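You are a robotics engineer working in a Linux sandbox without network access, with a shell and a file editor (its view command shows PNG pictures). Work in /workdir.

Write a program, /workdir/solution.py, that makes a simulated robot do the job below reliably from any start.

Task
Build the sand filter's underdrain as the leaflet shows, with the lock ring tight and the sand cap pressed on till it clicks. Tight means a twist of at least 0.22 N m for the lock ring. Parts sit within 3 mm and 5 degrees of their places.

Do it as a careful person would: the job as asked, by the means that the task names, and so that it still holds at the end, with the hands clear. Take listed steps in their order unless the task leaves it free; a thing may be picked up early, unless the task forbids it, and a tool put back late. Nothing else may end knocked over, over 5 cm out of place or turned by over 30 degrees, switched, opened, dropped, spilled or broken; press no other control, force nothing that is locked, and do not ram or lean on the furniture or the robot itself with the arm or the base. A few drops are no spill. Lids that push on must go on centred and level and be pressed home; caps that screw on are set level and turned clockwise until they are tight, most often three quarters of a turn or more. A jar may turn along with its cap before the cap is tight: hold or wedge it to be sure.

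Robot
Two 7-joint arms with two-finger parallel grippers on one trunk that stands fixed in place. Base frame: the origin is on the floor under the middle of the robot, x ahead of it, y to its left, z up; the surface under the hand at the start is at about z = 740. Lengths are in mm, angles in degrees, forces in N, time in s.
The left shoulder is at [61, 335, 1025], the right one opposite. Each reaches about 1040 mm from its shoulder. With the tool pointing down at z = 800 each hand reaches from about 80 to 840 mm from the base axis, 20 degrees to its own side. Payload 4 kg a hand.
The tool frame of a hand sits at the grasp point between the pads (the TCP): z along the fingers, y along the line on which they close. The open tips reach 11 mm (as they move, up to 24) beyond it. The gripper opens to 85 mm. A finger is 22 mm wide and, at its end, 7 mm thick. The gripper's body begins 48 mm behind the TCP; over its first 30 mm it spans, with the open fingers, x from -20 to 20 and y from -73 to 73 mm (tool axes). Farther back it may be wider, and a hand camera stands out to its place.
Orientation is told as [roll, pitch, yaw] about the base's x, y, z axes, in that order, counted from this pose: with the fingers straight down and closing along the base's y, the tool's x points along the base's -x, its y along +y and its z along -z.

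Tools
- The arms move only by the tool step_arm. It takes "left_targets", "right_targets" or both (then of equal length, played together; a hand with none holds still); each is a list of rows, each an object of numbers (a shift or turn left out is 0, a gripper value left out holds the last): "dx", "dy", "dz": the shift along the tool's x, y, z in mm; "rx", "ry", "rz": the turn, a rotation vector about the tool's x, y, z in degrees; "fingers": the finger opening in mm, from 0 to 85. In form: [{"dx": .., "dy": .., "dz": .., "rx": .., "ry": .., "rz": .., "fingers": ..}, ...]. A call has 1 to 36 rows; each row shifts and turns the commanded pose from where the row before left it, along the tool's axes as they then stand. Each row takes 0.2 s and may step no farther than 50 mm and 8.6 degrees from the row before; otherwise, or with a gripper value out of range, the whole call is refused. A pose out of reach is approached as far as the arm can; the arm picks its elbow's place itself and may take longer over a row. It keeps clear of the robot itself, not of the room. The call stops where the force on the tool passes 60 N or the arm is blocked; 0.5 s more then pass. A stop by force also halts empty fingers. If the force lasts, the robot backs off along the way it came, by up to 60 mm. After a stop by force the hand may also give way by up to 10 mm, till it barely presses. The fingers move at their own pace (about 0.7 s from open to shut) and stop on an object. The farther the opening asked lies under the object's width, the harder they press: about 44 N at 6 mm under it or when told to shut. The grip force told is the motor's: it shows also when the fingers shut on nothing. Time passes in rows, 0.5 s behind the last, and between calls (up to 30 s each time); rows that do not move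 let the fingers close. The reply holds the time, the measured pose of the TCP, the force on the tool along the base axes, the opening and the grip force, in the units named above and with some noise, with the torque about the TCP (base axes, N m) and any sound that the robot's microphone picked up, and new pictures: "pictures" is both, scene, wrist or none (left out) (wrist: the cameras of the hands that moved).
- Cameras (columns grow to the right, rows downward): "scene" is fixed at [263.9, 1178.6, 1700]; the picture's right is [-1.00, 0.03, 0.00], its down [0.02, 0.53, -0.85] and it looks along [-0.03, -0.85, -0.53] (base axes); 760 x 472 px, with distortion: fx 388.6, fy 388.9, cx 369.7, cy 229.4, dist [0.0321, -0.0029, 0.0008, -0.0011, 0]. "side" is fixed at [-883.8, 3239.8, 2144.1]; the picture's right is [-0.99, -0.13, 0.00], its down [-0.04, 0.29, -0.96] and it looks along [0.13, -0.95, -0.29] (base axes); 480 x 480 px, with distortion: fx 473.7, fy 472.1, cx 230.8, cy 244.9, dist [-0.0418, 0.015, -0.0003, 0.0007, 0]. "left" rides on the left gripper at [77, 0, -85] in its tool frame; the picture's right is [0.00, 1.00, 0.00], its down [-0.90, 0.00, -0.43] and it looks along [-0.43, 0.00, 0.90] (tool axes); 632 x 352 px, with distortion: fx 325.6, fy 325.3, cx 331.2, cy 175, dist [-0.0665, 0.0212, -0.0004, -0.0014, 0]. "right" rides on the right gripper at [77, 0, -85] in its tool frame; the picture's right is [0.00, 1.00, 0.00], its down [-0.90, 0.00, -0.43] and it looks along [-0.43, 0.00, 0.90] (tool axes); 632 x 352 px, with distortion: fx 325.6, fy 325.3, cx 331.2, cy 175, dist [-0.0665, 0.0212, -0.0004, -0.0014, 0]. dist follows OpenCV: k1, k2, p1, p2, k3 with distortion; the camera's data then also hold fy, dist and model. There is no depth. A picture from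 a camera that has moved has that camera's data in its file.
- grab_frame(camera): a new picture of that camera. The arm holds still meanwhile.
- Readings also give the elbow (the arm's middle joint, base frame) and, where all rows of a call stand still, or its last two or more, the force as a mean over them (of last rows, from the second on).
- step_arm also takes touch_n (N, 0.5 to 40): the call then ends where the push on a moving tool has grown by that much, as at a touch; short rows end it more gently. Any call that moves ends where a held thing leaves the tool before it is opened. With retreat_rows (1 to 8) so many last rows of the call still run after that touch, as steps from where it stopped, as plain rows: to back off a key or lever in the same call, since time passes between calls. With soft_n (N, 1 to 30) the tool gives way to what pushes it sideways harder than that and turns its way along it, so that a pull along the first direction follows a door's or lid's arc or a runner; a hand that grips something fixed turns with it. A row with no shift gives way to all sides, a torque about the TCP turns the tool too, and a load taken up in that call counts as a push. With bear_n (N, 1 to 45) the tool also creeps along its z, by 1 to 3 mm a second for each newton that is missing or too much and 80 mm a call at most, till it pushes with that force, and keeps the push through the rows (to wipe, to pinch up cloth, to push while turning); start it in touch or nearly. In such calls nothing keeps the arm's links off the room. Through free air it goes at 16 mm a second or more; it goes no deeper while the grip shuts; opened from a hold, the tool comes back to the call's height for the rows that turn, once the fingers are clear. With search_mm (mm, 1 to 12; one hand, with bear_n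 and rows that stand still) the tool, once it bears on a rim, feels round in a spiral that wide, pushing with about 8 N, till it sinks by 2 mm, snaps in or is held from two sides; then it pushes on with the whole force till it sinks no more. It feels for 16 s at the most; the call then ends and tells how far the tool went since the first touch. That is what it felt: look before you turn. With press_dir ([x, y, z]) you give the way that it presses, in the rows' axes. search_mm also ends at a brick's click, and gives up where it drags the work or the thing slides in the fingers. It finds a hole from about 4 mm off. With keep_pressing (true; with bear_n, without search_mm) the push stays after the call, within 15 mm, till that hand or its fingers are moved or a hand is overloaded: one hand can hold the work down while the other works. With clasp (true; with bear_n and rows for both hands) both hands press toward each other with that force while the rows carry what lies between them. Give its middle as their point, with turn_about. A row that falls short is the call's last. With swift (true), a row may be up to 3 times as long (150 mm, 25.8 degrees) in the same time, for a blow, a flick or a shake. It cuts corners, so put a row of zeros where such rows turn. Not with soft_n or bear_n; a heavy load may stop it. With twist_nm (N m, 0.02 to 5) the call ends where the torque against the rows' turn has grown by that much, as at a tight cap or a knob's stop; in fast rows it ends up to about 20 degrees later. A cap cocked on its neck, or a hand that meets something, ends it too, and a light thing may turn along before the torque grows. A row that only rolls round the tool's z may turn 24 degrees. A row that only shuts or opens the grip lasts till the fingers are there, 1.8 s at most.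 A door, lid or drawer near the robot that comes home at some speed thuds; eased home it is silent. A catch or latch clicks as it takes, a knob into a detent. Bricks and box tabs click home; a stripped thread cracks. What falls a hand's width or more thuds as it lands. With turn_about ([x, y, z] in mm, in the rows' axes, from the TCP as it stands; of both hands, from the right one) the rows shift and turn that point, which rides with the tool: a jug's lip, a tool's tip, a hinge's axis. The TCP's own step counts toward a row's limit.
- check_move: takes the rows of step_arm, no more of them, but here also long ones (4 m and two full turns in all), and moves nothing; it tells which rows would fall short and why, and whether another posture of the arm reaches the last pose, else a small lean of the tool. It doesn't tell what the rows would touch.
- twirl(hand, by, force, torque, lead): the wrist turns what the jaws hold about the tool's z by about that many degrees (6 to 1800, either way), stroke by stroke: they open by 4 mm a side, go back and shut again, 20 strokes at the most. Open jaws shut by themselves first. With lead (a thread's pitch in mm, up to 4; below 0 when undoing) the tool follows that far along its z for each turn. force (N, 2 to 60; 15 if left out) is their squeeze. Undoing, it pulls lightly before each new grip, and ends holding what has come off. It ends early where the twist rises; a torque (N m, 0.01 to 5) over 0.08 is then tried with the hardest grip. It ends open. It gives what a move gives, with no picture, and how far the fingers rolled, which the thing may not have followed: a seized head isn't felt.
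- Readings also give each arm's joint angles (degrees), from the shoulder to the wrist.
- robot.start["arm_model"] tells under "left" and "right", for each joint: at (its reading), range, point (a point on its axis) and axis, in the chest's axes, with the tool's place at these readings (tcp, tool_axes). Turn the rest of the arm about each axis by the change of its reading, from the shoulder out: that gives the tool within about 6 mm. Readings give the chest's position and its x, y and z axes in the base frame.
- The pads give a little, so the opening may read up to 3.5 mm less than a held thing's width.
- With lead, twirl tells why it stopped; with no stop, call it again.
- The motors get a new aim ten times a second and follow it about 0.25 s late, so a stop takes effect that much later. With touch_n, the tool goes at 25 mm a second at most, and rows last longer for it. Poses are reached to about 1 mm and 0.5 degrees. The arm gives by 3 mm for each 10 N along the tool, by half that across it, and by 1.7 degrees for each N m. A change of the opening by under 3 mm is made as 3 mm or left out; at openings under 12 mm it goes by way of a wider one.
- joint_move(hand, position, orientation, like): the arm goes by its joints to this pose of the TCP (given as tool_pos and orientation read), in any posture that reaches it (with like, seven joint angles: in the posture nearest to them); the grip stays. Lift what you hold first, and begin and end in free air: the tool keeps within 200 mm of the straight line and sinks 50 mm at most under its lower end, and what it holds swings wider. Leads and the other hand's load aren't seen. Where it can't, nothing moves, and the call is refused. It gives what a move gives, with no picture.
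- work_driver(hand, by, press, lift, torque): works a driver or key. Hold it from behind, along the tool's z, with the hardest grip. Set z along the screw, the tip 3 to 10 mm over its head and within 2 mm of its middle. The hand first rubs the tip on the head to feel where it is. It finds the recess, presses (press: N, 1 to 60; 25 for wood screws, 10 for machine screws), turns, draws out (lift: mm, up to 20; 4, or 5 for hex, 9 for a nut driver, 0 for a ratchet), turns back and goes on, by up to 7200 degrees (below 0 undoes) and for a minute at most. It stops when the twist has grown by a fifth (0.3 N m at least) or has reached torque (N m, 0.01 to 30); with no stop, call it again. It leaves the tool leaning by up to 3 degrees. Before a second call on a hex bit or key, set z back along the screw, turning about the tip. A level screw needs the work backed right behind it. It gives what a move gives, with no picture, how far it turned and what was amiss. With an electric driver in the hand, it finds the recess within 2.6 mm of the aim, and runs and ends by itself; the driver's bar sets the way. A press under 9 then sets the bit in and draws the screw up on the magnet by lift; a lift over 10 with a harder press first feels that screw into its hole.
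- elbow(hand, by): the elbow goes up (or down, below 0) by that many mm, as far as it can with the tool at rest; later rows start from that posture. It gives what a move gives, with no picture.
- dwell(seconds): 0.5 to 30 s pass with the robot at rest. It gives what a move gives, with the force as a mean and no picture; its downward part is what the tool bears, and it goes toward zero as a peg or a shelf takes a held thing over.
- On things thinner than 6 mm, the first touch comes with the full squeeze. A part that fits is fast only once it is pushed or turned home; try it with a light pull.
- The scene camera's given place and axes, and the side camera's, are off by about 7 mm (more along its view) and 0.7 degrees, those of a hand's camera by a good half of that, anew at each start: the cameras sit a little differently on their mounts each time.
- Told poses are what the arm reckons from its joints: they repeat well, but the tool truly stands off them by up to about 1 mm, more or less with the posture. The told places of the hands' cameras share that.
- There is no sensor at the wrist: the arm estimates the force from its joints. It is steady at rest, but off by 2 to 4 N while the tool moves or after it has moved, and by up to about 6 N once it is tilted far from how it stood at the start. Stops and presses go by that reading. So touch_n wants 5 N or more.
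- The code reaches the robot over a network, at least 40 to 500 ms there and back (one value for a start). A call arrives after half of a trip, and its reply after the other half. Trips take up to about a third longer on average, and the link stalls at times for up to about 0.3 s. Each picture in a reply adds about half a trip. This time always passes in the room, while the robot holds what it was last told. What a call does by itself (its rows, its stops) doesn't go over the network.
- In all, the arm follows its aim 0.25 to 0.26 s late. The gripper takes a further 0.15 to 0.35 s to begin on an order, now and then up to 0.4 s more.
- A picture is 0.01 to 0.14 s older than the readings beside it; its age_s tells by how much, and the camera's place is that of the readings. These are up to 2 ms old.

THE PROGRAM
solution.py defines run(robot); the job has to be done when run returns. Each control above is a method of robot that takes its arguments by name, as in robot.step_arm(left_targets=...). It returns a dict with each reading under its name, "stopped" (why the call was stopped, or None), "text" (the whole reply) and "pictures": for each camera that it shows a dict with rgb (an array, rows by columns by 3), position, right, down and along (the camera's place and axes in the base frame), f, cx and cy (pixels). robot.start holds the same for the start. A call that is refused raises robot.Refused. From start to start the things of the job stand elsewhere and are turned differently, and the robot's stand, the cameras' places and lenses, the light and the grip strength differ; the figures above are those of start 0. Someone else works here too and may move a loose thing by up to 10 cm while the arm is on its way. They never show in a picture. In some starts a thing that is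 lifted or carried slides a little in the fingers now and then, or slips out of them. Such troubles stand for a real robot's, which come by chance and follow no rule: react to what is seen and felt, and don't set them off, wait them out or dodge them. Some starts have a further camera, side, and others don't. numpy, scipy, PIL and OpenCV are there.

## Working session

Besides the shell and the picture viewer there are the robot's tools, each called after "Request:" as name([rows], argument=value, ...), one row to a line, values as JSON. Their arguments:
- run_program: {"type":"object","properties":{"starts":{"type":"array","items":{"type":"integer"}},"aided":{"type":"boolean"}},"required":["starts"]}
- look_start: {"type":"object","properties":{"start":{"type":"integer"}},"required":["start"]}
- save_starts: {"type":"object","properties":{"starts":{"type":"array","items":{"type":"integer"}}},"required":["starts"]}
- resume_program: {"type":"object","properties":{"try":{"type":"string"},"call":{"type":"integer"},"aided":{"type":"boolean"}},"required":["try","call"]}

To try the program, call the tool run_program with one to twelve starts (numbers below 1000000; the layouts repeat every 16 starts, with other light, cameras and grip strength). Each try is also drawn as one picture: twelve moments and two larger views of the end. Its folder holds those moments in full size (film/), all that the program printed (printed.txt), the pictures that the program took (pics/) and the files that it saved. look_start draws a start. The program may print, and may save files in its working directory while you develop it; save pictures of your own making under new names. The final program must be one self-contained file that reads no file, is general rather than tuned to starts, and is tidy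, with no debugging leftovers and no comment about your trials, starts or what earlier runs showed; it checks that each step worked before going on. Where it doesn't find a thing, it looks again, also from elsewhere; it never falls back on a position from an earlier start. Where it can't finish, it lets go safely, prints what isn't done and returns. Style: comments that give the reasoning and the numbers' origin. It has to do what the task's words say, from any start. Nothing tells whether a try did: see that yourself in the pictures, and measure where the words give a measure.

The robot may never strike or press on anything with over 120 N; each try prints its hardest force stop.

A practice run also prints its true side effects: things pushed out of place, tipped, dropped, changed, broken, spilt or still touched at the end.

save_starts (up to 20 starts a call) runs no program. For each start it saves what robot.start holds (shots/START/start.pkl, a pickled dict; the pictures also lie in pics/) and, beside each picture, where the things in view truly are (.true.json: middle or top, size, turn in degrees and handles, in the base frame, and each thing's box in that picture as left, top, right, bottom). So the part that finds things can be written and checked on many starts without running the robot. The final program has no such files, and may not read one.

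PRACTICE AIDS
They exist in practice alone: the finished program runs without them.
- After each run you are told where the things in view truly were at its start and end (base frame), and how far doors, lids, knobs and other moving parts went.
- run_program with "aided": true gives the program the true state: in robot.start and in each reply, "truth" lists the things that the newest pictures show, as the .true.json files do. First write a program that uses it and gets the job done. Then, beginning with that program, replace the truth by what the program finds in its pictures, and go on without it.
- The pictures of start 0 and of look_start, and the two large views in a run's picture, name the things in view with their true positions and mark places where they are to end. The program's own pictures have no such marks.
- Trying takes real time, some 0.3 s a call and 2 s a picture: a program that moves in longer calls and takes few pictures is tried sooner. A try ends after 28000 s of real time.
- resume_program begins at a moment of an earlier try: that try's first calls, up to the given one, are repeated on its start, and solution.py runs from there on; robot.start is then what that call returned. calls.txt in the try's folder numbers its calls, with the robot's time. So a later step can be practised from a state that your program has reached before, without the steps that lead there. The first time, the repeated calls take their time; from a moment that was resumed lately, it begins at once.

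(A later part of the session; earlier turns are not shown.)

```bash
cd /workdir && wc -l src/*.py && cat src/80_job.py
```

```text
    99 src/10_geometry.py
    94 src/20_mesh.py
   132 src/30_parts.py
   382 src/40_vision.py
   247 src/50_arm.py
   214 src/60_world.py
    72 src/65_grasps.py
   323 src/70_hands.py
   648 src/80_job.py
  2211 total
# ---------------------------------------------------------------------------
# The job.
# ---------------------------------------------------------------------------

STAR = 134.0                                    # from the hub's axis to the laterals' ends
WEDGE = 108.0                                   # from the hub's axis to where the laterals are held back
THREAD, LEAD = 55.0, 3.0                        # where the lock ring meets its thread, and its travel in one turn
TIGHT = 0.32                                    # N m: the 0.22 asked for, with an ample margin
JUST_TIGHT = 0.26                               # where a weak grip gives no more: 0.22 and the reading's noise
# A lateral swings about its neck, 42 from its middle, and the neck has 0.75 of play:
# up to this angle its middle stays within the 3 mm allowed.
SKEW = 3.0
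PATIENCE = 14                                   # steps in a row that may bring the job no further


def slots(hub):
    """The laterals' poses round a hub: knob inside the wall, collar outside, lying on the table."""
    return [hub @ pose(level(a) * (STAR - 50) + Z * 14, turn(Z * a) @ turn(Y * 90)) for a in range(0, 360, 45)]


def slot_tool(slot):
    """The tool pose that holds a lateral in a slot, with the camera over the hub."""
    return pose(slot[:3, 3] + Z * (tip_reach(LATERAL.width) - 11), tool_axes(heading(slot[:3, 2])))


class Job(Hands):
    def __init__(self, robot):
        super().__init__(robot)
        self.site = None                        # the hub's pose for the building
        self.tight = self.clicked = self.straight = False

    def loose(self, *kinds):
        return [t for t in self.world.things if not t.built_in and t.kind in (kinds or PARTS)]

    def in_star(self, thing, centre):
        """In the way of a lateral or, if it is tall, of the hand that brings one."""
        spare = 45 if thing.cloud[:, 2].max() > self.world.table + 40 else 12
        return np.linalg.norm(thing.cloud[:, :2] - centre[:2], axis=1).min() < STAR + spare

    def choose_site(self):
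        """A place that both hands reach, with room for the laterals and the fewest things to be cleared off it."""
        world, hub = self.world, self.world.one(HUB)
        fixed = [t for t in world.things if t.kind not in PARTS]
        places = [np.array([x, y, world.table]) for x in range(380, 640, 10) for y in range(-200, 201, 10)]
        best = np.inf, None
        for place in places:
            # The highest that a hand gets is over the pipe's top, or holding the pipe over the hub.
            top = pose(place + Z * 270, DOWN)
            # The left hand is to reach every notch; the farthest lies straight away from its shoulder.
            far = pose(place + level(heading(place - self.left.shoulder)) * (STAR - 50) + Z * 70, DOWN)
            spans = [norm(self.left.wrist(far))] + [norm(arm.wrist(top)) for arm in self.arms]
            short = max(STAR + 10 - world.room_on_table(place), max(spans) - FARTHEST + 15)
            if short > 20 or any(self.in_star(t, place) for t in fixed):
                continue
            cost = max(short, 0) + norm(place - hub.pose[:3, 3]) / 1000 + abs(place[0] - 500) / 500 + abs(place[1]) / 500
            for thing in self.loose():
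                if thing is not hub and self.in_star(thing, place):
                    under_hub = thing_clearance(HUB, pose(place), thing.cloud) < 15
                    cost += 2 if thing.kind is PIPE else 0.3 if thing.kind is LATERAL and not under_hub else 1
            if cost < best[0]:
                best = cost, place
        if best[1] is None:
            raise Setback("there is no room to build")
        # The last joint can't turn the camera toward the elbow, so no notch should point straight away from it.
        self.site = min((pose(best[1], turn(Z * yaw)) for yaw in range(0, 45, 3)),
                        key=lambda site: max(abs(self.left.twist(slot_tool(slot))) for slot in slots(site)))
        log('SITE', best[0], self.site[:3, 3], heading(self.site[:3, 0]), [round(self.left.twist(slot_tool(s))) for s in slots(self.site)]) #D

    @staticmethod
    def can_put(arm, at, points, gap):
        thing, tool = arm.held, at @ inverse(arm.grip)
        return (arm.reaches(tool, 10) and arm.reaches(viewpoint(tool)) and abs(arm.twist(tool)) < 140
                and thing_clearance(thing.kind, at, points) >= gap
                and clearance(arm, tool, arm.opening + 14, points) >= gap / 2)

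    def free_spot(self, arm, taker=None):
        """The nearest pose off the site where the held thing can be set down, and taken again from straight above.

        If the hand can't lean far enough to set it right, it goes as far as it can."""
        world, thing, kind, taker = self.world, arm.held, arm.held.kind, taker or arm
        points, centre = world.obstacles(but=[thing]), self.site[:3, 3]
        places = [np.array([x, y, world.table]) for x in range(300, 801, 20) for y in range(-600, 601, 20)]
        places = [p for p in places if world.room_on_table(p) > kind.size + 10 and norm(p - centre) > STAR]
        rooms = [(p, np.linalg.norm(points[:, :2] - p[:2], axis=1).min()) for p in sorted(places, key=lambda p: norm(p - thing.middle))]
        right, yaw = righting_pitch(kind, arm.grip[:3, 2]), lean_and_yaw(arm.aim[:3, :3])[1]

        def put(place, pitch, spin=0):
            return kind.laid(place, tool_axes(yaw + spin, pitch) @ arm.grip[:3, :3])

        pitches = [p for p in np.linspace(right, 0, int(abs(right) / 2) + 1)
                   if headroom(arm, put(centre, p) @ inverse(arm.grip), arm.opening + 14) > 7]
        for pitch, gap in product(pitches[::5], (35, 20, 10)):
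            for place in (p for p, room in rooms if room > kind.radius + gap):
                for spin in (0, 30, -30, 60, -60, 90, -90, 120, -120, 150, -150, 180):
                    at = put(place, pitch, spin)
                    if self.can_put(arm, at, points, gap):
                        there = Thing(kind, at)
                        there.settle(world.table)
                        again = next(usual_grasps(there, world.table))[1]
                        if (not self.in_star(there, centre + unit(place - centre) * 15)
                                and taker.reaches(again, 25) and (kind is not LATERAL or abs(taker.twist(again)) < 140)):
                            log('   spot', place, 'pitch', pitch, 'of', right, 'spin', spin, 'gap', gap) #D
                            return at
        raise Setback("there is no room to set the %s down" % kind.name)

    def relocate(self, things, taker=None):
        """Move the first of these things that the fingers can get at to a free spot, or else what lies next to it."""
        neighbours = sorted((t for t in self.loose() if norm(t.middle - things[0].middle) < t.kind.size + things[0].kind.size + 25),
                            key=lambda t: norm(t.middle - things[0].middle))
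        for thing in things + neighbours:
            grasp, ready = self.any_grasp(thing), thing.ready(self.world.table)
            if grasp:
                arm = self.pick(thing, grasp)
                log('RELOCATE') #D
                self.set_down(arm, self.free_spot(arm, taker))
                if not ready:                   # how it has settled is looked at afresh
                    thing.doubt = 30.0
                return None
        return self.drag(things[0])

    def place_hub(self):
        hub = self.world.one(HUB)
        for thing in self.loose():
            if thing is not hub and self.in_star(thing, self.site[:3, 3]):
                if thing.kind is not LATERAL or thing_clearance(HUB, self.site, thing.cloud) < 12:
                    return self.relocate([thing])
        grasp = self.best_grasp(hub, usual_grasps)
        if grasp is None:
            return self.relocate([hub])
        arm, points = self.pick(hub, grasp), self.world.obstacles(but=[hub])
        poses = sorted((self.site @ pose(rotation=turn(Z * a)) for a in range(0, 360, 45)),
                       key=lambda p: norm(turn_vector(p[:3, :3] @ hub.pose[:3, :3].T)))
        poses = [p for p in poses if self.can_put(arm, p, points, 8)]
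        self.set_down(arm, poses[0] if poses else self.free_spot(arm))
        hub.built_in = bool(poses) and not hub.doubt and norm(hub.pose[:3, 3] - self.site[:3, 3]) < 10
        return None

    def built(self, kind):
        return next((t for t in self.world.all(kind) if t.built_in), None)

    def refit(self, pictures, thing, kind=None):
        """Refit one built-in part, or a feature of it, and move all that is built in along with it."""
        kind, others = kind or thing.kind, self.world.others(thing)
        fit = refine(pictures, kind, thing.pose, others=others, reaches=(5, 3, 2, 1.5, 1.5))
        if fit.support < 0.6 and kind is thing.kind:
            start = slide(pictures[0], kind, thing.pose, evidence(pictures[0], kind), 110)[1]
            fit = max(fit, refine(pictures, kind, start, others=others), key=lambda f: f.support)
        change = fit.pose @ inverse(thing.pose)
        log('   refit', kind.name, fit.support, fit.share, fit.pose[:3, 3], 'moved', fit.pose[:3, 3] - thing.pose[:3, 3], heading(change[:3, 0])) #D
        if fit.support < 0.4:                   # the hub's black edges on black bring it down to 0.7 as it is
            raise Setback("the %s isn't where it was" % kind.name)
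        for other in self.world.things:
            if other.built_in:
                other.pose = change @ other.pose
        if self.built(LATERAL):
            self.site = self.world.one(HUB).pose

    def find_hub(self, pictures):
        """The hub slides easily, so it is looked for each time, by the parts of it that still show."""
        hub = self.world.one(HUB)
        self.refit(pictures, self.built(LOCK) or self.built(COVER) or hub)
        if not self.built(LOCK) and not self.loose(LATERAL):
            self.refit(pictures, hub, MOUTH)    # what the next part goes over; the cover has a millimetre of play
        return hub

    def find_laterals(self, pictures):
        """Refit the laterals under the cover, and from their necks the hub's turn. Returns those that were seen."""
        hub, laterals, seen = self.world.one(HUB), self.world.all(LATERAL), []
        spokes = np.array([level(a) * r + Z * 20 for a in range(0, 360, 45) for r in range(60, 130, 8)])

        def white(yaw):
            points = carry(hub.pose, spokes @ turn(Z * yaw).T)
            return sum(np.isin(p.class_at(p.project(points)), (WHITE, GREY)).sum() for p in pictures)

        yaws = np.arange(-22.5, 22.5, 1.5)
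        counts = np.array([white(yaw) for yaw in yaws])
        yaw = heading(sum(level(8 * a) for a in yaws[counts > 0.7 * counts.max()])) / 8
        hub.pose = hub.pose @ pose(rotation=turn(Z * yaw))
        for lateral, slot in zip(laterals, slots(hub.pose)):
            lateral.pose = slot
        for lateral in laterals:
            # It can swing by 6 degrees about its neck.
            starts = (lateral.pose @ pose(Z * -42, turn(X * skew)) @ pose(Z * 42) for skew in (0, -3, 3, -6, 6))
            fit = max((refine(pictures, LATERAL, start, others=self.world.others(lateral)) for start in starts),
                      key=lambda f: f.support)
            if fit.support > 0.65 and fit.share > 0.6:
                lateral.pose = fit.pose
                seen.append(lateral)
        if seen:
            necks = [heading(carry(inverse(hub.pose) @ t.pose, Z * -42)) for t in seen]
            hub.pose = hub.pose @ pose(rotation=turn(Z * np.median(wrap(np.array(necks), 45))))
        log('   laterals', len(seen), heading(hub.pose[:3, 0]), [np.round(self.off_slot(t)[1:], 1) for t in seen]) #D
        return seen

    def off_slot(self, lateral):
        """The slot nearest to a lateral, and how many mm and degrees it lies off that."""
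        slot = min(slots(self.world.one(HUB).pose), key=lambda s: norm(s[:3, 3] - lateral.middle))
        return slot, norm(lateral.middle - slot[:3, 3]), wrap(heading(lateral.axis) - heading(slot[:3, 2]))

    def slip_in(self, arm, slot):
        """Lower the held lateral into its notch. The wall has only 0.7 mm of play between collar and knob."""
        def at(up, out):
            return shifted(slot, Z * up + slot[:3, 2] * out) @ inverse(arm.grip)

        # The collar passes the wall first, well outside. Then the knob does, drawn inward.
        arm.settle(at(26, 1.5))
        stop = arm.follow([at(22, 1.5), at(17, 1.5), at(17, -0.2), at(17, -0.2), at(12, -0.2), at(8, 0.2), at(6, 0.7)], touch_n=7)
        log('   mid', stop, (arm.held.middle - slot[:3, 3]) @ slot[:3, :3]) #D
        # The collar catches 3 mm over the table unless the knob is drawn up against the wall.
        for out in (0.7, 1.5, 2.3) if not stop else ():
            arm.follow([at(5, out), at(2, out), at(-1, out), at(-4, out)], touch_n=7)
            log('   down', (arm.held.middle - slot[:3, 3]) @ slot[:3, :3], arm.force, arm.joints) #D
            if arm.held.middle[2] < slot[2, 3] + 1.8:
                return
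        raise Setback("a lateral didn't go into its notch")

    def add_lateral(self):
        world, hub = self.world, self.world.one(HUB)
        free = [n for n, slot in enumerate(slots(hub.pose))
                if not any(t.built_in and norm(t.middle - slot[:3, 3]) < 20 for t in world.all(LATERAL))]

        def blockers(n, gap=6):
            slot = slots(hub.pose)[n]
            return [t for t in self.loose() if thing_clearance(LATERAL, slot, t.cloud) < gap
                    or gap_to_boxes(hand_boxes(LATERAL.width + 14), carry(inverse(slot_tool(slot)), t.cloud)) < gap]

        tools = [slot_tool(slot) for slot in slots(hub.pose)]
        able = [(arm, n) for arm in self.arms for n in free
                if arm.reaches(shifted(tools[n], Z * 40), -5) and abs(arm.twist(tools[n])) < 170]
        if not able:
            raise Setback("a notch is out of reach")
        options = []
        for lateral in self.loose(LATERAL):
            grasps_by = {arm: self.best_grasp(lateral, usual_grasps, [arm], max_lean=0) for arm in self.arms}
            for arm, n in able:
                grasp = grasps_by[arm]
                if grasp and blockers(n) in ([], [lateral]):
                    cost = grasp.cost + abs(arm.twist(tools[n]) - arm.twist(grasp.tool)) / 60 - 30 * self.in_star(lateral, hub.middle)
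                    options.append((cost, lateral, grasp, n))
        if not options:
            in_the_way = [t for n in free for t in blockers(n) if t.kind is not LATERAL]
            return self.relocate(in_the_way + self.loose(LATERAL), able[0][0])
        _, lateral, grasp, n = min(options, key=lambda option: option[0])
        arm = self.pick(lateral, grasp)
< truncated lines 256-374 >
...thing.pose, evidence(picture, kind), 5)[1]
            fit = max((refine([picture], kind, start, FREE, others=others) for start in starts), key=lambda f: f.support)
            log('   seated', fit.support, fit.share, fit.pose[:3, 3] - thing.pose[:3, 3], angle_between(fit.pose[:3, 2], thing.axis)) #D
            truth(thing.kind.name, 'filter hub') #D
            # Half of the pipe's outline lies against the white laterals, and the shield's is green on teal.
            if fit.support > {PIPE: 0.5, SHIELD: 0.62}.get(kind, 0.7) and self.on_seat(fit.pose, thing.pose):
                thing.built_in = True
                return
        thing.built_in, thing.doubt = False, 30.0
        raise Setback("the %s isn't on its seat" % kind.name)

    def add_part(self, thing):
        kind, seat = thing.kind, self.seat_of(thing.kind)
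        if self.on_seat(thing.pose, seat):
            thing.pose, thing.built_in = seat, True
            return None
        if kind is SEAL and norm((thing.middle - seat[:3, 3])[:2]) < 5:     # it hangs on the spigot
            arm = self.use(self.working)
        else:
            grasp = thing.ready(self.world.table) and self.best_grasp(thing, usual_grasps, max_lean=90 if kind is PIPE else 0)
            if not grasp:                       # a leaning grasp only fetches it to where it can be taken upright
                return self.relocate([thing])
            arm = self.pick(thing, grasp)
            arm.sounds.clear()                  # the cap's click may come as soon as it is put on
            self.thread_on(arm)
            if kind is LOCK:                    # a third of a turn, so that it stays level when it is let go
                arm.nudge(-Z * 1.5)
                arm.roll(120, lead=LEAD, twist_nm=0.4)
            self.let_go(arm)
        if kind is SEAL:
            thing.pose = self.seat_of(SEAL)
            self.press_seal(arm)
        return self.confirm(arm, thing, THREAD - LEAD / 3 if kind is LOCK else None)

    def wedge(self, arm):
        """Stand the other hand's shut fingers between two laterals, leaning clear of this hand as it rolls."""
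        world, hub, helper = self.world, self.world.one(HUB), self.other(arm)
        things = world.obstacles()
        hand = box_cloud(hand_boxes(LOCK.width + 10), 30)
        swept = np.vstack([carry(arm.tool @ pose(rotation=turn(Z * a)), hand) for a in range(0, 360, 20)])
        best = np.inf, None
        for between in np.arange(22.5, 360, 45):
            out = hub.pose[:3, :3] @ level(between)
            side = angle_between(out, level(heading(helper.shoulder - hub.middle)) + helper.sign * Y)
            for lean in (30, 40) if side < 90 else ():
                for yaw in range(0, 360, 20):
                    axes = turn(np.cross(Z, out) * lean) @ tool_axes(yaw)
                    tool = pose(hub.pose[:3, 3] + out * WEDGE + Z * 11 - axes[:, 2] * tip_reach(0), axes)
                    way = (tool, backed(tool, 30), backed(tool, 60))
                    if all(helper.reaches(p, 5) and abs(helper.twist(p)) < 150 for p in way):
                        gap = min(headroom(helper, tool, 0), clearance(helper, tool, 0, swept) - 10,
                                  *(clearance(helper, p, 0, things) for p in way))
                        if gap > 4:
                            best = min(best, (side / 10 + lean / 10 - min(gap, 14), tool), key=lambda b: b[0])
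        if best[1] is None:
            raise Setback("there is no room to hold the hub")
        log('WEDGE', best[0], best[1][:3, 3] - hub.pose[:3, 3], to_rpy(best[1][:3, :3]), helper.twist(best[1])) #D
        self.travel(helper, backed(best[1], 60), fingers=0)
        self.expect(helper.go(best[1], 15, touch_n=8))
        helper.rest()
        return helper

    def screw_stroke(self, arm, ring, feel):
        """Grip the ring and turn it as far as the wrist goes, or till it is tight. Returns the greatest twist felt."""
        def screw(angle, **options):
            start = arm.tool
            stop = arm.roll(angle, lead=LEAD, **options)
            ring.pose = shifted(ring.pose, -Z * LEAD / 360 * (wrap(heading((inverse(start) @ arm.tool)[:3, 0]) - angle / 2) + angle / 2))
            return stop

        def to_go():
            return (ring.pose[2, 3] - self.world.table - LOCK.seat) / LEAD * 360

        arm.set_fingers(LOCK.width - 11)
        if arm.opening < LOCK.width - 6:
            raise Setback("the fingers didn't close on the lock ring")
        zero = feel()                           # the reading creeps by up to 0.1 N m, so it is counted from here
        arm.nudge(-Z * 1.5)                     # about 3 N, to keep the thread in touch
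        if to_go() > 35:
            screw(min(to_go() - 25, arm.room_to_roll(1)), twist_nm=0.6)
            if feel() - zero < TIGHT:
                zero = feel()
            elif to_go() > 360:
                raise Setback("the lock ring binds before it is down")
        log('   stroke', to_go(), arm.room_to_roll(1), zero, arm.tool[:3, 3], arm.reply['stopped']) #D
        # Once the star is held, each degree adds up to 0.26 N m, and a stop by torque would come too late.
        twists = [feel() - zero]
        while to_go() < 35 and arm.room_to_roll(1) > 5 and twists[-1] < TIGHT:
            self.expect(screw(1 if twists[-1] > 0.08 else 2 if to_go() > -90 else 4))
            twists.append(feel() - zero)
            log('   twist', to_go(), twists[-1], arm.reply[arm.side + '_torque'][2]) #D
            if max(twists[:-8], default=0) > max(0.15, *twists[-8:]):      # it grows no more: the pads slip
                break
        return max(twists)

    def tighten(self):
        """Screw the lock ring down in strokes while the other hand holds the star back and feels the twist."""
        hub, ring, arm = self.built(HUB), self.built(LOCK), self.use(self.working)

        def over_ring(yaw):
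            return pose(ring.pose[:3, 3] + Z * (LOCK.tips + tip_reach(LOCK.width)), tool_axes(yaw))

        yaw = min(range(0, 360, 10), key=lambda a: abs(arm.twist(over_ring(a)) + 140))
        self.travel(arm, viewpoint(over_ring(yaw)), fingers=LOCK.width + 12)
        picture = arm.look()
        self.find_hub([picture])
        self.find_laterals([picture])
        self.come_down(arm, over_ring(yaw))
        helper = self.wedge(arm)
        lever, twist = carry(helper.tool, Z * 18) - hub.pose[:3, 3], 0.0

        def feel():
            """A resting arm's force reading is steady, unlike the torque reading of the turning one."""
            return np.cross(arm.reply[helper.side + "_force"], lever)[2] / 1000

        for stroke in range(9):                 # four or five strokes make the three turns
            twist = max(twist, self.screw_stroke(arm, ring, feel))
            if twist >= (TIGHT if stroke < 6 else JUST_TIGHT):
                print("The lock ring holds a twist of %.2f N m." % twist)
                return self.release_ring(arm, ring)
            arm.set_fingers(LOCK.width + 11)
            self.expect(arm.go(pose((*arm.tool[:2, 3], max(over_ring(0)[2, 3], arm.tool[2, 3] - 3)), tool_axes(lean_and_yaw(arm.tool[:3, :3])[1]))))
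            self.expect(arm.roll(-arm.room_to_roll(-1)))
        raise Setback("the lock ring doesn't get tight")

    def release_ring(self, arm, ring):
        helper = self.other(arm)
        self.expect(arm.roll(-4))               # takes the load off the other hand
        self.expect(helper.go(backed(helper.aim, 70)))
        self.park(helper)
        # The laterals have 6 degrees of play and trail when the hub turns. Turned on till all
        # of them trail, and then back by just over half of that play, they point straight out.
        arm.roll(14, 3)
        arm.roll(-4.7, 1)
        shift = np.append(arm.tool[:2, 3] - ring.pose[:2, 3], 0)
        for thing in self.world.things:
            if thing.built_in:
                thing.pose = shifted(thing.pose, shift)
        arm.hold(ring, ring.pose)
        self.let_go(arm)
        ring.pose = self.seat_of(LOCK, LOCK.seat)
        picture = arm.look()
        self.find_hub([picture])
        self.find_laterals([picture])
        self.tight = True
        truth('lateral', 'filter hub', 'lock') #D

    def press_cap(self):
        """Press on the cap's top with the shut fingers, harder and harder, till it is heard to click."""
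        arm, cap = self.use(self.working), self.built(CAP)
        tool = pose(carry(cap.pose, Z * CAP.length) + Z * tip_reach(0), tool_axes(lean_and_yaw(arm.aim[:3, :3])[1]))
        self.travel(arm, backed(tool, 12), fingers=0)
        arm.settle(backed(tool, 8), 0.6)
        if self.lower(arm, 16) > 13:
            raise Setback("the fingers didn't meet the cap")
        for push in (15, 25, 35, 45):
            if not self.heard_click():
                arm.follow([arm.aim] * 8, bear_n=push)
                log('   press', push, arm.tool[2, 3] - tip_reach(0) - self.world.table, arm.force, arm.sounds) #D
        if not self.heard_click():
            arm.nudge(-Z * 16, step=2)          # the arm gives 3 mm for each 10 N: up to about 53 N
        self.clicked = self.heard_click()
        self.expect(arm.go(viewpoint(arm.aim)))
        self.confirm(arm, cap)
        if not self.clicked:
            raise Setback("the cap didn't click")

    def heard_click(self):
        return any(re.search("snap|click", sound) for sound in self.working.sounds)

    def straighten(self, lateral):
        """Straddle a lateral near its end and shut the fingers to just over its width, in line with its notch."""
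        slot, points = self.off_slot(lateral)[0], self.world.obstacles(but=[lateral])
        tips = carry(slot, Z * 22) - Z * 7
        for arm in sorted(self.arms, key=lambda a: a is not self.working):
            for pitch in (0, 10, 20):           # the camera points outward, and the hand may lean away from the basket
                axes = tool_axes(heading(slot[:3, 2]) + 180, pitch)
                tool = pose(tips - axes[:, 2] * tip_reach(LATERAL.width), axes)
                way = (tool, backed(tool, 25), backed(tool, 50))
                if all(arm.reaches(p) and abs(arm.twist(p)) < 160 and clearance(arm, p, 50, points) > 8 for p in way):
                    self.travel(self.use(arm), backed(tool, 50), fingers=50)
                    self.come_down(arm, tool)
                    arm.set_fingers(LATERAL.width + 1.5)
                    arm.set_fingers(LATERAL.width + 14)
                    return self.expect(arm.go(backed(tool, 50), 15))
        raise Setback("the fingers can't get at a crooked lateral")

    def inspect(self):
        """Look at the finished work from three sides, and set crooked laterals straight."""
        arm, hub, pictures = self.use(self.working), self.built(HUB), []
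        for twist in sorted((-120, 0, 120), key=lambda t: t * np.copysign(1, -arm.twist(arm.tool))):
            yaw = heading(hub.middle - arm.shoulder) + 180 - twist
            self.travel(arm, arm.within_reach(pose(hub.pose[:3, 3] + Z * 280 + level(yaw) * -45, tool_axes(yaw))), fingers=85)
            pictures.append(arm.look())
        self.find_hub(pictures)
        seen = self.find_laterals(pictures)
        truth('lateral', 'filter hub', 'lock', 'cover', 'seal', 'pipe', 'basket', 'shield', 'cap') #D
        crooked = [t for t in seen if abs(self.off_slot(t)[2]) > SKEW]
        for lateral in crooked:
            self.straighten(lateral)
        if len(seen) < 8:
            raise Setback("only %d laterals are seen in their places" % len(seen))
        self.straight = not crooked

    def next_step(self):
        if not self.prepared:
            return self.prepare()
        if self.working and self.working.flipped:
            self.park(self.working)
        if self.world.missing():
            return self.search()
        if self.site is None:
            return self.choose_site()
        due = min(self.loose(), key=lambda t: PARTS.index(t.kind), default=None)
        fallen = [t for t in self.loose() if not t.ready(self.world.table) and (t is not due or t.kind in (HUB, LATERAL))]
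        if fallen:
            return self.relocate(fallen)
        if self.loose(HUB):
            return self.place_hub()
        if self.loose(LATERAL):
            return self.add_lateral()
        if self.built(LOCK) and not self.tight:
            return self.tighten()
        if due:
            return self.add_part(due)
        if not self.clicked:
            return self.press_cap()
        return self.inspect()

    def recover(self):
        """After a setback: both hands clear, and what is still held set down on a free spot."""
        for arm in sorted(self.arms, key=lambda a: a is self.working):
            self.withdraw(arm)
            if arm is not self.working or arm.flipped:
                self.park(arm)
            if arm.held is not None:
                self.set_down(arm, self.free_spot(arm))
            elif arm is self.working:
                self.look(arm)

    def left_to_do(self):
        todo = ["build in: " + t.kind.name for t in self.loose()] + ["find: " + kind.name for kind in self.world.missing()]
        checks = ((self.tight, "tighten the lock ring"), (self.clicked, "press the cap on"), (self.straight, "check the laterals"))
        return todo + [text for done, text in checks if not done]

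    @staticmethod
    def attempt(step, *arguments):
        """Whether a step went through. Whatever stops it, the hands still have to be cleared afterwards."""
        try:
            step(*arguments)
        except Exception as why:
            print("Setback:", why)
            log('SETBACK', why if isinstance(why, Setback) else __import__('traceback').format_exc()) #D
            return False
        return True

    def build(self):
        """Take step after step, until the job is done or gets no further."""
        shortest, idle, well = np.inf, 0, True
        while self.left_to_do() and idle < PATIENCE:
            well = (well or self.attempt(self.recover)) and self.attempt(self.next_step)
            left = len(self.left_to_do())
            shortest, idle = min(left, shortest), 0 if left < shortest else idle + 1
            mark(self) #D
        if not well:
            self.attempt(self.recover)

    def give_up(self, arm):
        """Lower what a hand still holds onto whatever is under it, and let go."""
        arm.nudge(-Z * (arm.held.cloud[:, 2].min() - self.world.table), touch_n=7)
        self.let_go(arm)

    def finish(self):
        """Leave the hands empty and clear of the work."""
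        for arm in sorted(self.arms, key=lambda a: a is self.working):
            if arm.held is not None:
                self.attempt(self.give_up, arm)
            self.attempt(self.park, arm)


def run(robot):
    job = Job(robot)
    job.build()
    job.finish()
    todo = job.left_to_do()
    print("Not done: " + "; ".join(todo) if todo else "The underdrain is built.")
```

```bash
cd /workdir && cat src/60_world.py && cat dev/build.sh dev/resume.sh dev/m_b.py dev/m_s.py
```

```text
# ---------------------------------------------------------------------------
# What lies where.
# ---------------------------------------------------------------------------

class World:
    """The table and the things on it, kept up to date from every picture."""

    def __init__(self):
        self.table = TABLE
        self.border = None                      # outline of the table top, as far as seen
        self.things = []

    def all(self, kind):
        return [t for t in self.things if t.kind is kind]

    def one(self, kind):
        return next(iter(self.all(kind)), None)

    def missing(self):
        return [kind for kind in PARTS + (HOLDER,)
                if sum(not t.doubt for t in self.all(kind)) < (8 if kind is LATERAL else 1)]

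    def room_on_table(self, point):
        return cv2.pointPolygonTest(self.border, (float(point[0]), float(point[1])), True)

    def map_table(self, pictures):
        """The table top is the convex hull of all that shows its colour."""
        points = [] if self.border is None else [self.border]
        for picture in pictures:
            teal = cv2.morphologyEx((picture.classes == TEAL).astype(np.uint8), cv2.MORPH_OPEN, np.ones((15, 15)))
            if teal.any():
                corners = cv2.convexHull(cv2.findNonZero(teal))[:, 0]
                points.append(picture.on_plane(corners, Z * self.table)[:, :2].astype(np.float32))
        if not points:
            raise Setback("the table isn't in view")
        self.border = cv2.convexHull(np.vstack(points))[:, 0]

    def map_leaflet(self, pictures):
        """Search for the board as a white area with bare table before it and to both its sides."""
        best, spans = np.array([800.0, 0.0, 0.0]), ((280, 20), (360, 30), (30, 5))
        for margin in (24, 6):
            ups, sides = np.array([0.1, 0.2, 0.3, 0.45])[:, None] * (139, 0, 263), np.linspace(-185, 185, 12)[:, None] * Y
            inside = np.vstack([sides + margin * unit((139, 0, 263)), ups + Y * (210 - margin), ups - Y * (210 - margin)])
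            outside = np.vstack([sides - X * margin, ups + Y * (210 + margin), ups - Y * (210 + margin)])
            grid = np.stack(np.meshgrid(*[np.arange(-s, s + 0.1, d) for s, d in spans]), -1).reshape(-1, 3) + best
            score = np.zeros(len(grid))
            for yaw in np.unique(grid[:, 2]):
                rows = grid[:, 2] == yaw
                origins = np.column_stack([grid[rows, :2], np.full(rows.sum(), self.table)])[:, None]
                for picture in pictures:
                    a, b = (picture.class_at(picture.project((origins + points @ turn(Z * yaw).T).reshape(-1, 3)))
                            .reshape(rows.sum(), -1) for points in (inside, outside))
                    score[rows] += np.sum(((a == WHITE) & (b == TEAL)) - 1.0 * (a == TEAL), 1)
            best, spans = grid[score.argmax()], ((32, 4), (40, 5), (6, 1))
        self.things = [t for t in self.things if t.kind is not LEAFLET]
        if score.max() > 12:
            self.things.append(Thing(LEAFLET, pose((*best[:2], self.table), turn(Z * best[2]))))

    def others(self, thing):
        return [t for t in self.things if t is not thing and not t.doubt]

    def track(self, picture, thing, window=6.0):
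        """Refit a thing near its last pose. Returns the fit and the mean vote under it."""
        votes, others = evidence(picture, thing.kind), self.others(thing)
        freedom = ON_TABLE if thing.ready(self.table) else PROPPED
        fit = refine([picture], thing.kind, thing.pose, freedom, others=others, reaches=(3, 2, 1.5, 1.5))
        if fit.support < 0.85:
            start = slide(picture, thing.kind, thing.pose, votes, window)[1]
            fit = max(fit, refine([picture], thing.kind, start, freedom, others=others), key=lambda f: f.support)
        return fit, coverage(picture, thing.kind, fit.pose, votes)[1]

    def locate(self, thing, pictures):
        """Find a thing that may have fallen over, or onto others, in pictures from different sides."""
        kind, others = thing.kind, self.others(thing)
        fits = [refine(pictures, kind, thing.pose, FREE, others=others)]
        if fits[0].support > 0.6 and not thing.ready(self.table):
            fits += look_alikes(pictures, kind, fits[0], others)
        takens = [off_table(picture) for picture in pictures]
        for picture, taken in zip(pictures, takens):
            for other in others:
                if other.kind.colour in hues(kind) and picture.may_show(other):
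                    taken |= grow(picture.silhouette(other.kind, other.pose), 8 if other.kind is LEAFLET else 2)
        tried = []
        for point in sightings(pictures, kind, takens, self.table):
            if max(f.support for f in fits) > 0.85 or len(tried) == 3:
                break
            views = [n for n, p in enumerate(pictures) if p.class_at(p.project(point[None]))[0] != HIDDEN][:3]
            if len(views) > 1 and all(norm(point - other) > 25 for other in tried):
                tried.append(point)
                fits += fit_anyhow([pictures[n] for n in views], kind, point, [takens[n] for n in views], others)
        fits = [f for f in fits if f.support > 0.6 and f.share > 0.35 and carry(f.pose, kind.mesh.points)[:, 2].min() > self.table - 5]
        log('   locate', kind.name, tried, [round(f.support, 2) for f in fits]) #D
        if fits:
            thing.pose, thing.doubt = max(fits, key=lambda f: f.support).pose, 0.0
            if thing.ready(self.table, 6, 4):
                thing.settle(self.table)
                thing.pose = refine(pictures, kind, thing.pose, others=others).pose
            log('   located', thing.middle, 'tilt', thing.tilt, 'yaw', thing.yaw, 'low', thing.cloud[:, 2].min() - self.table) #D
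        truth(kind.name) #D

    def observe(self, picture, skip=()):
        """Bring the map in line with a picture. Returns the things that it bears out."""
        taken, confirmed = off_table(picture), []
        for thing in self.things:
            if thing.doubt or not picture.may_show(thing):
                continue
            if thing.kind is not LEAFLET and not thing.built_in and thing not in skip:
                fit, vote = self.track(picture, thing)
                if fit.support > 0.65 and fit.share > 0.3 and vote > 0.2:
                    confirmed.append(thing)
                    if fit.share > 0.55:
                        thing.pose = fit.pose
                elif fit.share > 0.3 and (vote < -0.2 or fit.share > 0.7 and fit.support < 0.55 and thing.kind is not PIPE):
                    thing.doubt = 100.0         # it is gone from there, by 10 cm at most if someone moved it
                    continue
            taken |= grow(picture.silhouette(thing.kind, thing.pose), 8 if thing.kind is LEAFLET else 3)
        unsure = [t for t in self.things if t not in confirmed and not t.built_in and t not in skip]
        kinds = [kind for kind in PARTS + (HOLDER,) if kind in self.missing() or any(t.kind is kind for t in unsure)]
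        for kind, fit in detect(picture, kinds, taken, self.table, self.others(None)):
            found = Thing(kind, fit.pose)
            if fit.support < 0.7 or fit.share < 0.55 or self.room_on_table(found.middle) < 0:
                continue
            # It is a thing that was missed at its place, else a new one, else one that has moved unseen.
            same = sorted((t for t in unsure if t.kind is kind), key=lambda t: (not t.doubt, norm(t.middle - found.middle)))
            near = [t for t in same if norm(t.middle - found.middle) < (25 if not t.doubt else 130)]
            if not near and len(self.all(kind)) < (8 if kind is LATERAL else 1):
                self.things.append(found)
            elif same:
                found = (near + same)[0]
                unsure.remove(found)
            else:
                continue
            # One picture isn't enough to tell how a fallen thing lies.
            found.pose = fit.pose
            found.doubt = 0.0 if found.ready(self.table) else 30.0
            confirmed.append(found)
        return confirmed

    def calibrate(self, arm, pictures):
        """Find the mount, and the table's height, at which the things keep their places in all these pictures."""
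        things = [t for t in self.others(None) if t.kind in PARTS and t.kind is not PIPE]
        motion, errors = np.zeros(6), [np.inf]
        for window in (14, 4):
            sightings = []
            for picture in pictures:
                for i, thing in enumerate(things):
                    if picture.may_show(thing):
                        fit, vote = self.track(picture, thing, window)
                        if fit.support > 0.7 and fit.share > 0.7 and vote > 0.3:
                            sightings.append((picture, i, picture.project(carry(fit.pose, [thing.kind.middle]))[0]))
            if len(sightings) < 12:
                return False
            middles = np.array([t.middle for t in things])

            def misfit(x):
                mount = moved(GIVEN_MOUNT, GIVEN_MOUNT, x[:6])
                places = middles + np.column_stack([x[7:].reshape(-1, 2), np.full(len(things), x[6])])
                for picture in pictures:
                    picture.mount_at(mount)
                pixels = np.concatenate([p.project(places[i:i + 1])[0] - pixel for p, i, pixel in sightings])
                # The task gives the mount's error as about 4 mm and 0.4 degrees; a sighting is good to 0.5 px.
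                return np.concatenate([pixels / 0.5, x[:3] / 8, x[3:6] / 0.8, x[6:] / 30])

            x = least_squares(misfit, np.concatenate([motion, np.zeros(1 + 2 * len(things))]), loss="soft_l1").x
            errors, motion = np.abs(misfit(x)[:2 * len(sightings)]) * 0.5, x[:6]
            for thing, shift in zip(things, x[7:].reshape(-1, 2)):
                thing.pose = shifted(thing.pose, (*shift, 0))
            self.set_table(self.table + x[6])
        arm.mount, arm.table = moved(GIVEN_MOUNT, GIVEN_MOUNT, motion), self.table
        return np.median(errors) < 0.8

    def set_table(self, height):
        for thing in self.things:
            thing.pose = shifted(thing.pose, Z * (height - self.table))
        self.table = height

    def obstacles(self, but=()):
        """Points on all things; one that has gone astray blocks the whole patch where it may be."""
        clouds = [np.zeros((0, 3))]
        for thing in self.things:
            if thing not in but:
                clouds.append(thing.cloud)
                if thing.doubt and thing.kind is PIPE:
                    clouds += [thing.cloud[::20] + r * level(a) for r in (50, 100) for a in range(0, 360, 20)]
        return np.vstack(clouds)


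def clearance(arm, p, opening, points, limit=40.0):
    """The least distance from the hand at pose p, its forearm and what it holds, to these points."""
    boxes = hand_boxes(opening)
    local = carry(inverse(p), points)
    local = local[(np.abs(local[:, :2]).max(1) < 100 + limit) & (local[:, 2] < boxes[0, 1, 2] + limit)]
    wrist, back = backed(p, HAND)[:3, 3], -arm.forearm(p)
    tall = points[points[:, 2] > wrist[2] - 50 - limit] - wrist
    forearm = np.linalg.norm(tall - np.clip(tall @ back, 0, FOREARM)[:, None] * back, axis=1) - 50       # it is 100 thick
    gap = min(gap_to_boxes(boxes, local), forearm.min(initial=limit))
    if arm.held is not None:
        gap = min(gap, thing_clearance(arm.held.kind, p @ arm.grip, points, limit))
    return gap


def headroom(arm, p, opening):
    """How far the hand behind the pads stays over the table."""
    return lowest(hand_boxes(opening)[2:], p) - arm.table


def thing_clearance(kind, at, points, limit=40.0):
    """The least distance from the cylinder round a thing to these points."""
    local = carry(inverse(at), points) - kind.middle
    out = np.maximum(np.hypot(local[:, 0], local[:, 1]) - kind.radius, 0)
    beyond = np.maximum(np.abs(local[:, 2]) - kind.length / 2, 0)
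    return float(np.hypot(out, beyond).min(initial=limit))


#!/bin/bash
# build.sh [main file]  -> dev build with logging
cd /workdir; cat src/*.py dev/debug.py ${1:-/dev/null} > solution.py; python3 -c "import solution" && rm -f log.txt && wc -l solution.py
#!/bin/bash
# resume.sh runs/NNN_startS/name.state main.py : dev build whose RESUME(robot) gives the Job at that state
cd /workdir; python3 - "$1" > /tmp/res.py <<'PY'
import sys,base64,pickle
am=pickle.load(open('/workdir/shots/0/start.pkl','rb'))['arm_model']
print("import base64 as _b64\n_S=%r\n_AM=%r"%(base64.b64encode(open(sys.argv[1],'rb').read()),am))
print("def RESUME(robot):\n    robot.start.setdefault('arm_model',_AM); j=Job(robot); load_state(j,_pk.loads(_b64.b64decode(_S))); return j")
PY
cat $2 >> /tmp/res.py; dev/build.sh /tmp/res.py
def run(robot):
    import traceback
    j=RESUME(robot)
    try: j.build(); j.finish(); print(j.left_to_do())
    except Exception: print(traceback.format_exc()[-900:]); log(traceback.format_exc())
def run(robot):
    import traceback
    j=RESUME(robot)
    try:
        arm=j.right; w=j.world; hub=w.one(HUB); seal=w.one(SEAL)
        def see():
            p=arm.look()
            m=max((refine([p],MOUTH,shifted(hub.pose,d),reaches=(5,3,2,1.5,1.5)) for d in ((0,0,0),(3,0,0),(-3,0,0),(0,3,0),(0,-3,0),(-3,-6,0))),key=lambda f:f.support)
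            hub.pose=m.pose; fits=[]
            for z in (38,48,54,58,62):
                for tilt,yaw in [(0,0)]+[(12,a) for a in range(0,360,60)]:
                    fits.append(refine([p],SEAL,pose(m.pose[:3,3]+Z*z,turn(level(yaw)*tilt)),FREE,others=[hub],reaches=WIDE))
            f=max(fits,key=lambda f:f.support); seal.pose=f.pose
            print('mouth',round(m.support,2),m.pose[:3,3],'seal',round(f.support,2),'off',seal.middle-m.pose[:3,3],'tilt',round(seal.tilt,1),'high side',round(heading(-seal.axis)))
            truth('seal','filter hub')
        see()
        for R in RS:
            home=arm.aim
            high=heading(-seal.axis)
            yaw=min((high+90,high-90),key=lambda a:abs(wrap(a-lean_and_yaw(arm.aim[:3,:3])[1])))
            tool=pose(hub.pose[:3,3]+level(high)*R+Z*(78+tip_reach(0)),tool_axes(yaw))
            arm.go(backed(tool,6),fingers=0); arm.set_fingers(0); arm.settle(tool,0.6)
            got=j.lower(arm,DEPTH,touch=TOUCH); print('R',R,'tips at',78-got,arm.force)
            arm.nudge(Z*(got+6)); arm.go(home,fingers=38); arm.rest(); see()
            if seal.middle[2]<w.table+45: break
    except Exception: print(traceback.format_exc()[-900:])
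RS=(20,24.5); DEPTH=30; TOUCH=9
```

```bash
cd /workdir && sed -n 250,380p src/80_job.py
```

```text
        if not alike(slot_tool(slot), tools[n], 15, 15):
            hub.built_in = bool(self.built(LATERAL))    # a bare hub is put back on the site
            raise Setback("the hub has been moved")
        if blockers(n, 3) not in ([], [lateral]):
            raise Setback("something lies before the notch")
        self.slip_in(arm, slot)
        lateral.built_in = True
        self.let_go(arm)
        lateral.pose = slot
        fit = world.track(arm.look(), lateral)[0]
        log('   seated', fit.support, fit.share, (fit.pose[:3, 3] - slot[:3, 3]) @ slot[:3, :3], angle_between(fit.pose[:3, 2], slot[:3, 2])) #D
        if fit.support < 0.55 or not alike(fit.pose, slot, 6, 9):
            lateral.built_in, lateral.doubt = False, 30.0
            raise Setback("a lateral doesn't lie in its notch")

    def line_up(self, arm, twist):
        """Look at the spigot or the pipe from just beside the held part. Returns the frame at its top."""
        kind, post = arm.held.kind, self.built(PIPE) or self.built(HUB)
        beside = pose((kind.radius + 18, 0, PIPE_SLIDE + 7 if kind is PIPE else 22))
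        for _ in range(3):
            top = carry(post.pose, Z * post.kind.length)
            views = {a: pose(top, turn(Z * a)) @ beside @ inverse(arm.grip) for a in range(0, 360, 10)}
            yaw = min(views, key=lambda a: (not arm.reaches(views[a]), abs(arm.twist(views[a]) - twist)))
            self.travel(arm, views[yaw])
            picture = arm.look()
            self.check_grip(arm, picture)
            if post.kind is HUB:
                self.find_hub([picture])
            else:
                self.find_pipe([picture])
            found = pose(carry(post.pose, Z * post.kind.length), swing(Z, post.axis) @ turn(Z * yaw))
            if norm(found[:3, 3] - top) < 8:    # else it was seen at too much of a slant
                return found
        raise Setback("the hub doesn't stay in its place")

    def find_pipe(self, pictures):
        """The pipe may lean a little in the bore."""
        pipe = self.built(PIPE)
        fit = refine(pictures, PIPE, pipe.pose, (3, 3, 0, 1, 1, 0), others=self.world.others(pipe), reaches=(8, 5, 3, 2, 1.5))
        log('   pipe', fit.support, fit.share, fit.pose[:3, 3] - self.world.one(HUB).pose[:3, 3], fit.pose[:3, 2] * 175) #D
        if fit.support < 0.5:
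            raise Setback("the standpipe isn't where it was")
        pipe.pose = fit.pose

    def hook_seal(self, arm, top):
        """The inner finger fills the seal's hole, so the seal has to drop the last 22 mm. It only drops if no
        part of it lies on the rim: its far side is hooked over the spigot, drawn up against it, and levelled."""
        def at(out, up, tilt):
            return top @ pose((0, out, up), turn(X * -tilt)) @ inverse(arm.grip)

        # A tilt of 12 degrees puts the far side 3 mm under the rim and the near side 4 mm over it.
        arm.settle(at(2, 9, 12))
        self.expect(arm.go(at(2, 0.5, 12), 4, touch_n=7))
        self.expect(arm.go(at(-1.2, 0.5, 12)))
        arm.follow([at(-0.9, -0.5, 8), at(-0.6, -1.5, 4), at(-0.3, -2.2, 2), at(-0.2, -3.5, 1)], touch_n=6)

    def press_seal(self, arm):
        """The seal may wedge aslant as it drops. The fingers straddle the spigot and push it home, crosswise if need be."""
        def over_spigot(yaw):
            return pose(self.seat_of(SEAL, HUB.length + 12 + tip_reach(38))[:3, 3], tool_axes(yaw))

        first, depth = lean_and_yaw(arm.aim[:3, :3])[1], HUB.length + 12 - SEAL.seat - SEAL.length
        for yaw in first + np.copysign((0, 90, 45), arm.twist(arm.tool)):
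            self.travel(arm, over_spigot(yaw), fingers=38)
            self.find_hub([arm.look()])
            arm.settle(over_spigot(yaw), 0.8)
            got = self.lower(arm, depth, touch=9)
            log('   pressed seal', got, 'of', depth, arm.force) #D
            self.expect(arm.nudge(Z * got, step=15))
            if got > depth - 3:
                break
        self.expect(arm.go(viewpoint(backed(arm.aim, -12))))

    def thread_on(self, arm):
        """Lower the held part over the spigot or the pipe, or the pipe into the spigot, down to where it rests."""
        thing, kind = arm.held, arm.held.kind
        rest = self.seat_of(kind)[2, 3]
        first = -140 if kind is LOCK else np.clip(arm.twist(arm.tool), -100, 100)
        # Further tries look from other sides, from where a picture errs in other ways.
        for twist in first - np.copysign((0, 70, 140), first):
            top = self.line_up(arm, twist)
            if kind is SEAL:
                return self.hook_seal(arm, top)
            drift = np.zeros(3)
            for aside in (0, 0, 1, -1):         # the play is under 1 mm, and the arm drifts by as much on its way down
                arm.settle(top @ pose(X * aside - drift + Z * 5) @ inverse(arm.grip))
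                self.lower(arm, thing.pose[2, 3] - rest + 5)
                log('   lowered', carry(inverse(top), thing.pose[:3, 3]), 'height', thing.pose[2, 3] - self.world.table, 'seat', kind.seat, arm.force) #D
                if thing.pose[2, 3] < rest + 4:     # a held part's height is known to about 2.5 mm
                    return None
                drift = np.clip(drift + (carry(inverse(top), thing.pose[:3, 3]) - X * aside) * (0.7, 0.7, 0), -1, 1)
            self.expect(arm.nudge(Z * (top[2, 3] + 15 - thing.pose[2, 3]), step=10))
        raise Setback("the %s doesn't go on" % kind.name)

    def seat_of(self, kind, height=None):
        """Where a part rests when it is put on: on the hub's axis, or on the pipe's if it rides on that."""
        post = self.built(PIPE) if kind in (BASKET, SHIELD, CAP) else self.built(HUB)
        height = height or (THREAD if kind is LOCK else kind.seat)
        return post.pose @ pose(Z * (self.world.table + height - post.pose[2, 3]))

    @staticmethod
    def on_seat(at, seat):
        """One picture gives the height to about 2 mm and the tilt to 3 degrees; the limits are twice that and more."""
        return norm(at[:3, 3] - seat[:3, 3]) < 5.5 and angle_between(at[:3, 2], seat[:3, 2]) < 8

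    def confirm(self, arm, thing, height=None):
        """See that a part which has been let go sits level and centred on its seat; in doubt, from three sides."""
        kind, step = thing.kind, np.copysign(70, arm.twist(arm.tool))
        thing.pose = self.seat_of(kind, height)
        for spin in (0, step, step):
            if spin:
                self.travel(arm, arm.within_reach(pose(thing.middle, turn(Z * spin)) @ pose(-thing.middle) @ arm.aim))
            picture, others = arm.look(), self.world.others(thing)
            starts = thing.pose, slide(picture, kind, thing.pose, evidence(picture, kind), 5)[1]
            fit = max((refine([picture], kind, start, FREE, others=others) for start in starts), key=lambda f: f.support)
            log('   seated', fit.support, fit.share, fit.pose[:3, 3] - thing.pose[:3, 3], angle_between(fit.pose[:3, 2], thing.axis)) #D
            truth(thing.kind.name, 'filter hub') #D
            # Half of the pipe's outline lies against the white laterals, and the shield's is green on teal.
            if fit.support > {PIPE: 0.5, SHIELD: 0.62}.get(kind, 0.7) and self.on_seat(fit.pose, thing.pose):
                thing.built_in = True
                return
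        thing.built_in, thing.doubt = False, 30.0
        raise Setback("the %s isn't on its seat" % kind.name)

    def add_part(self, thing):
        kind, seat = thing.kind, self.seat_of(thing.kind)
        if self.on_seat(thing.pose, seat):
            thing.pose, thing.built_in = seat, True
            return None
        if kind is SEAL and norm((thing.middle - seat[:3, 3])[:2]) < 5:     # it hangs on the spigot
            arm = self.use(self.working)
```

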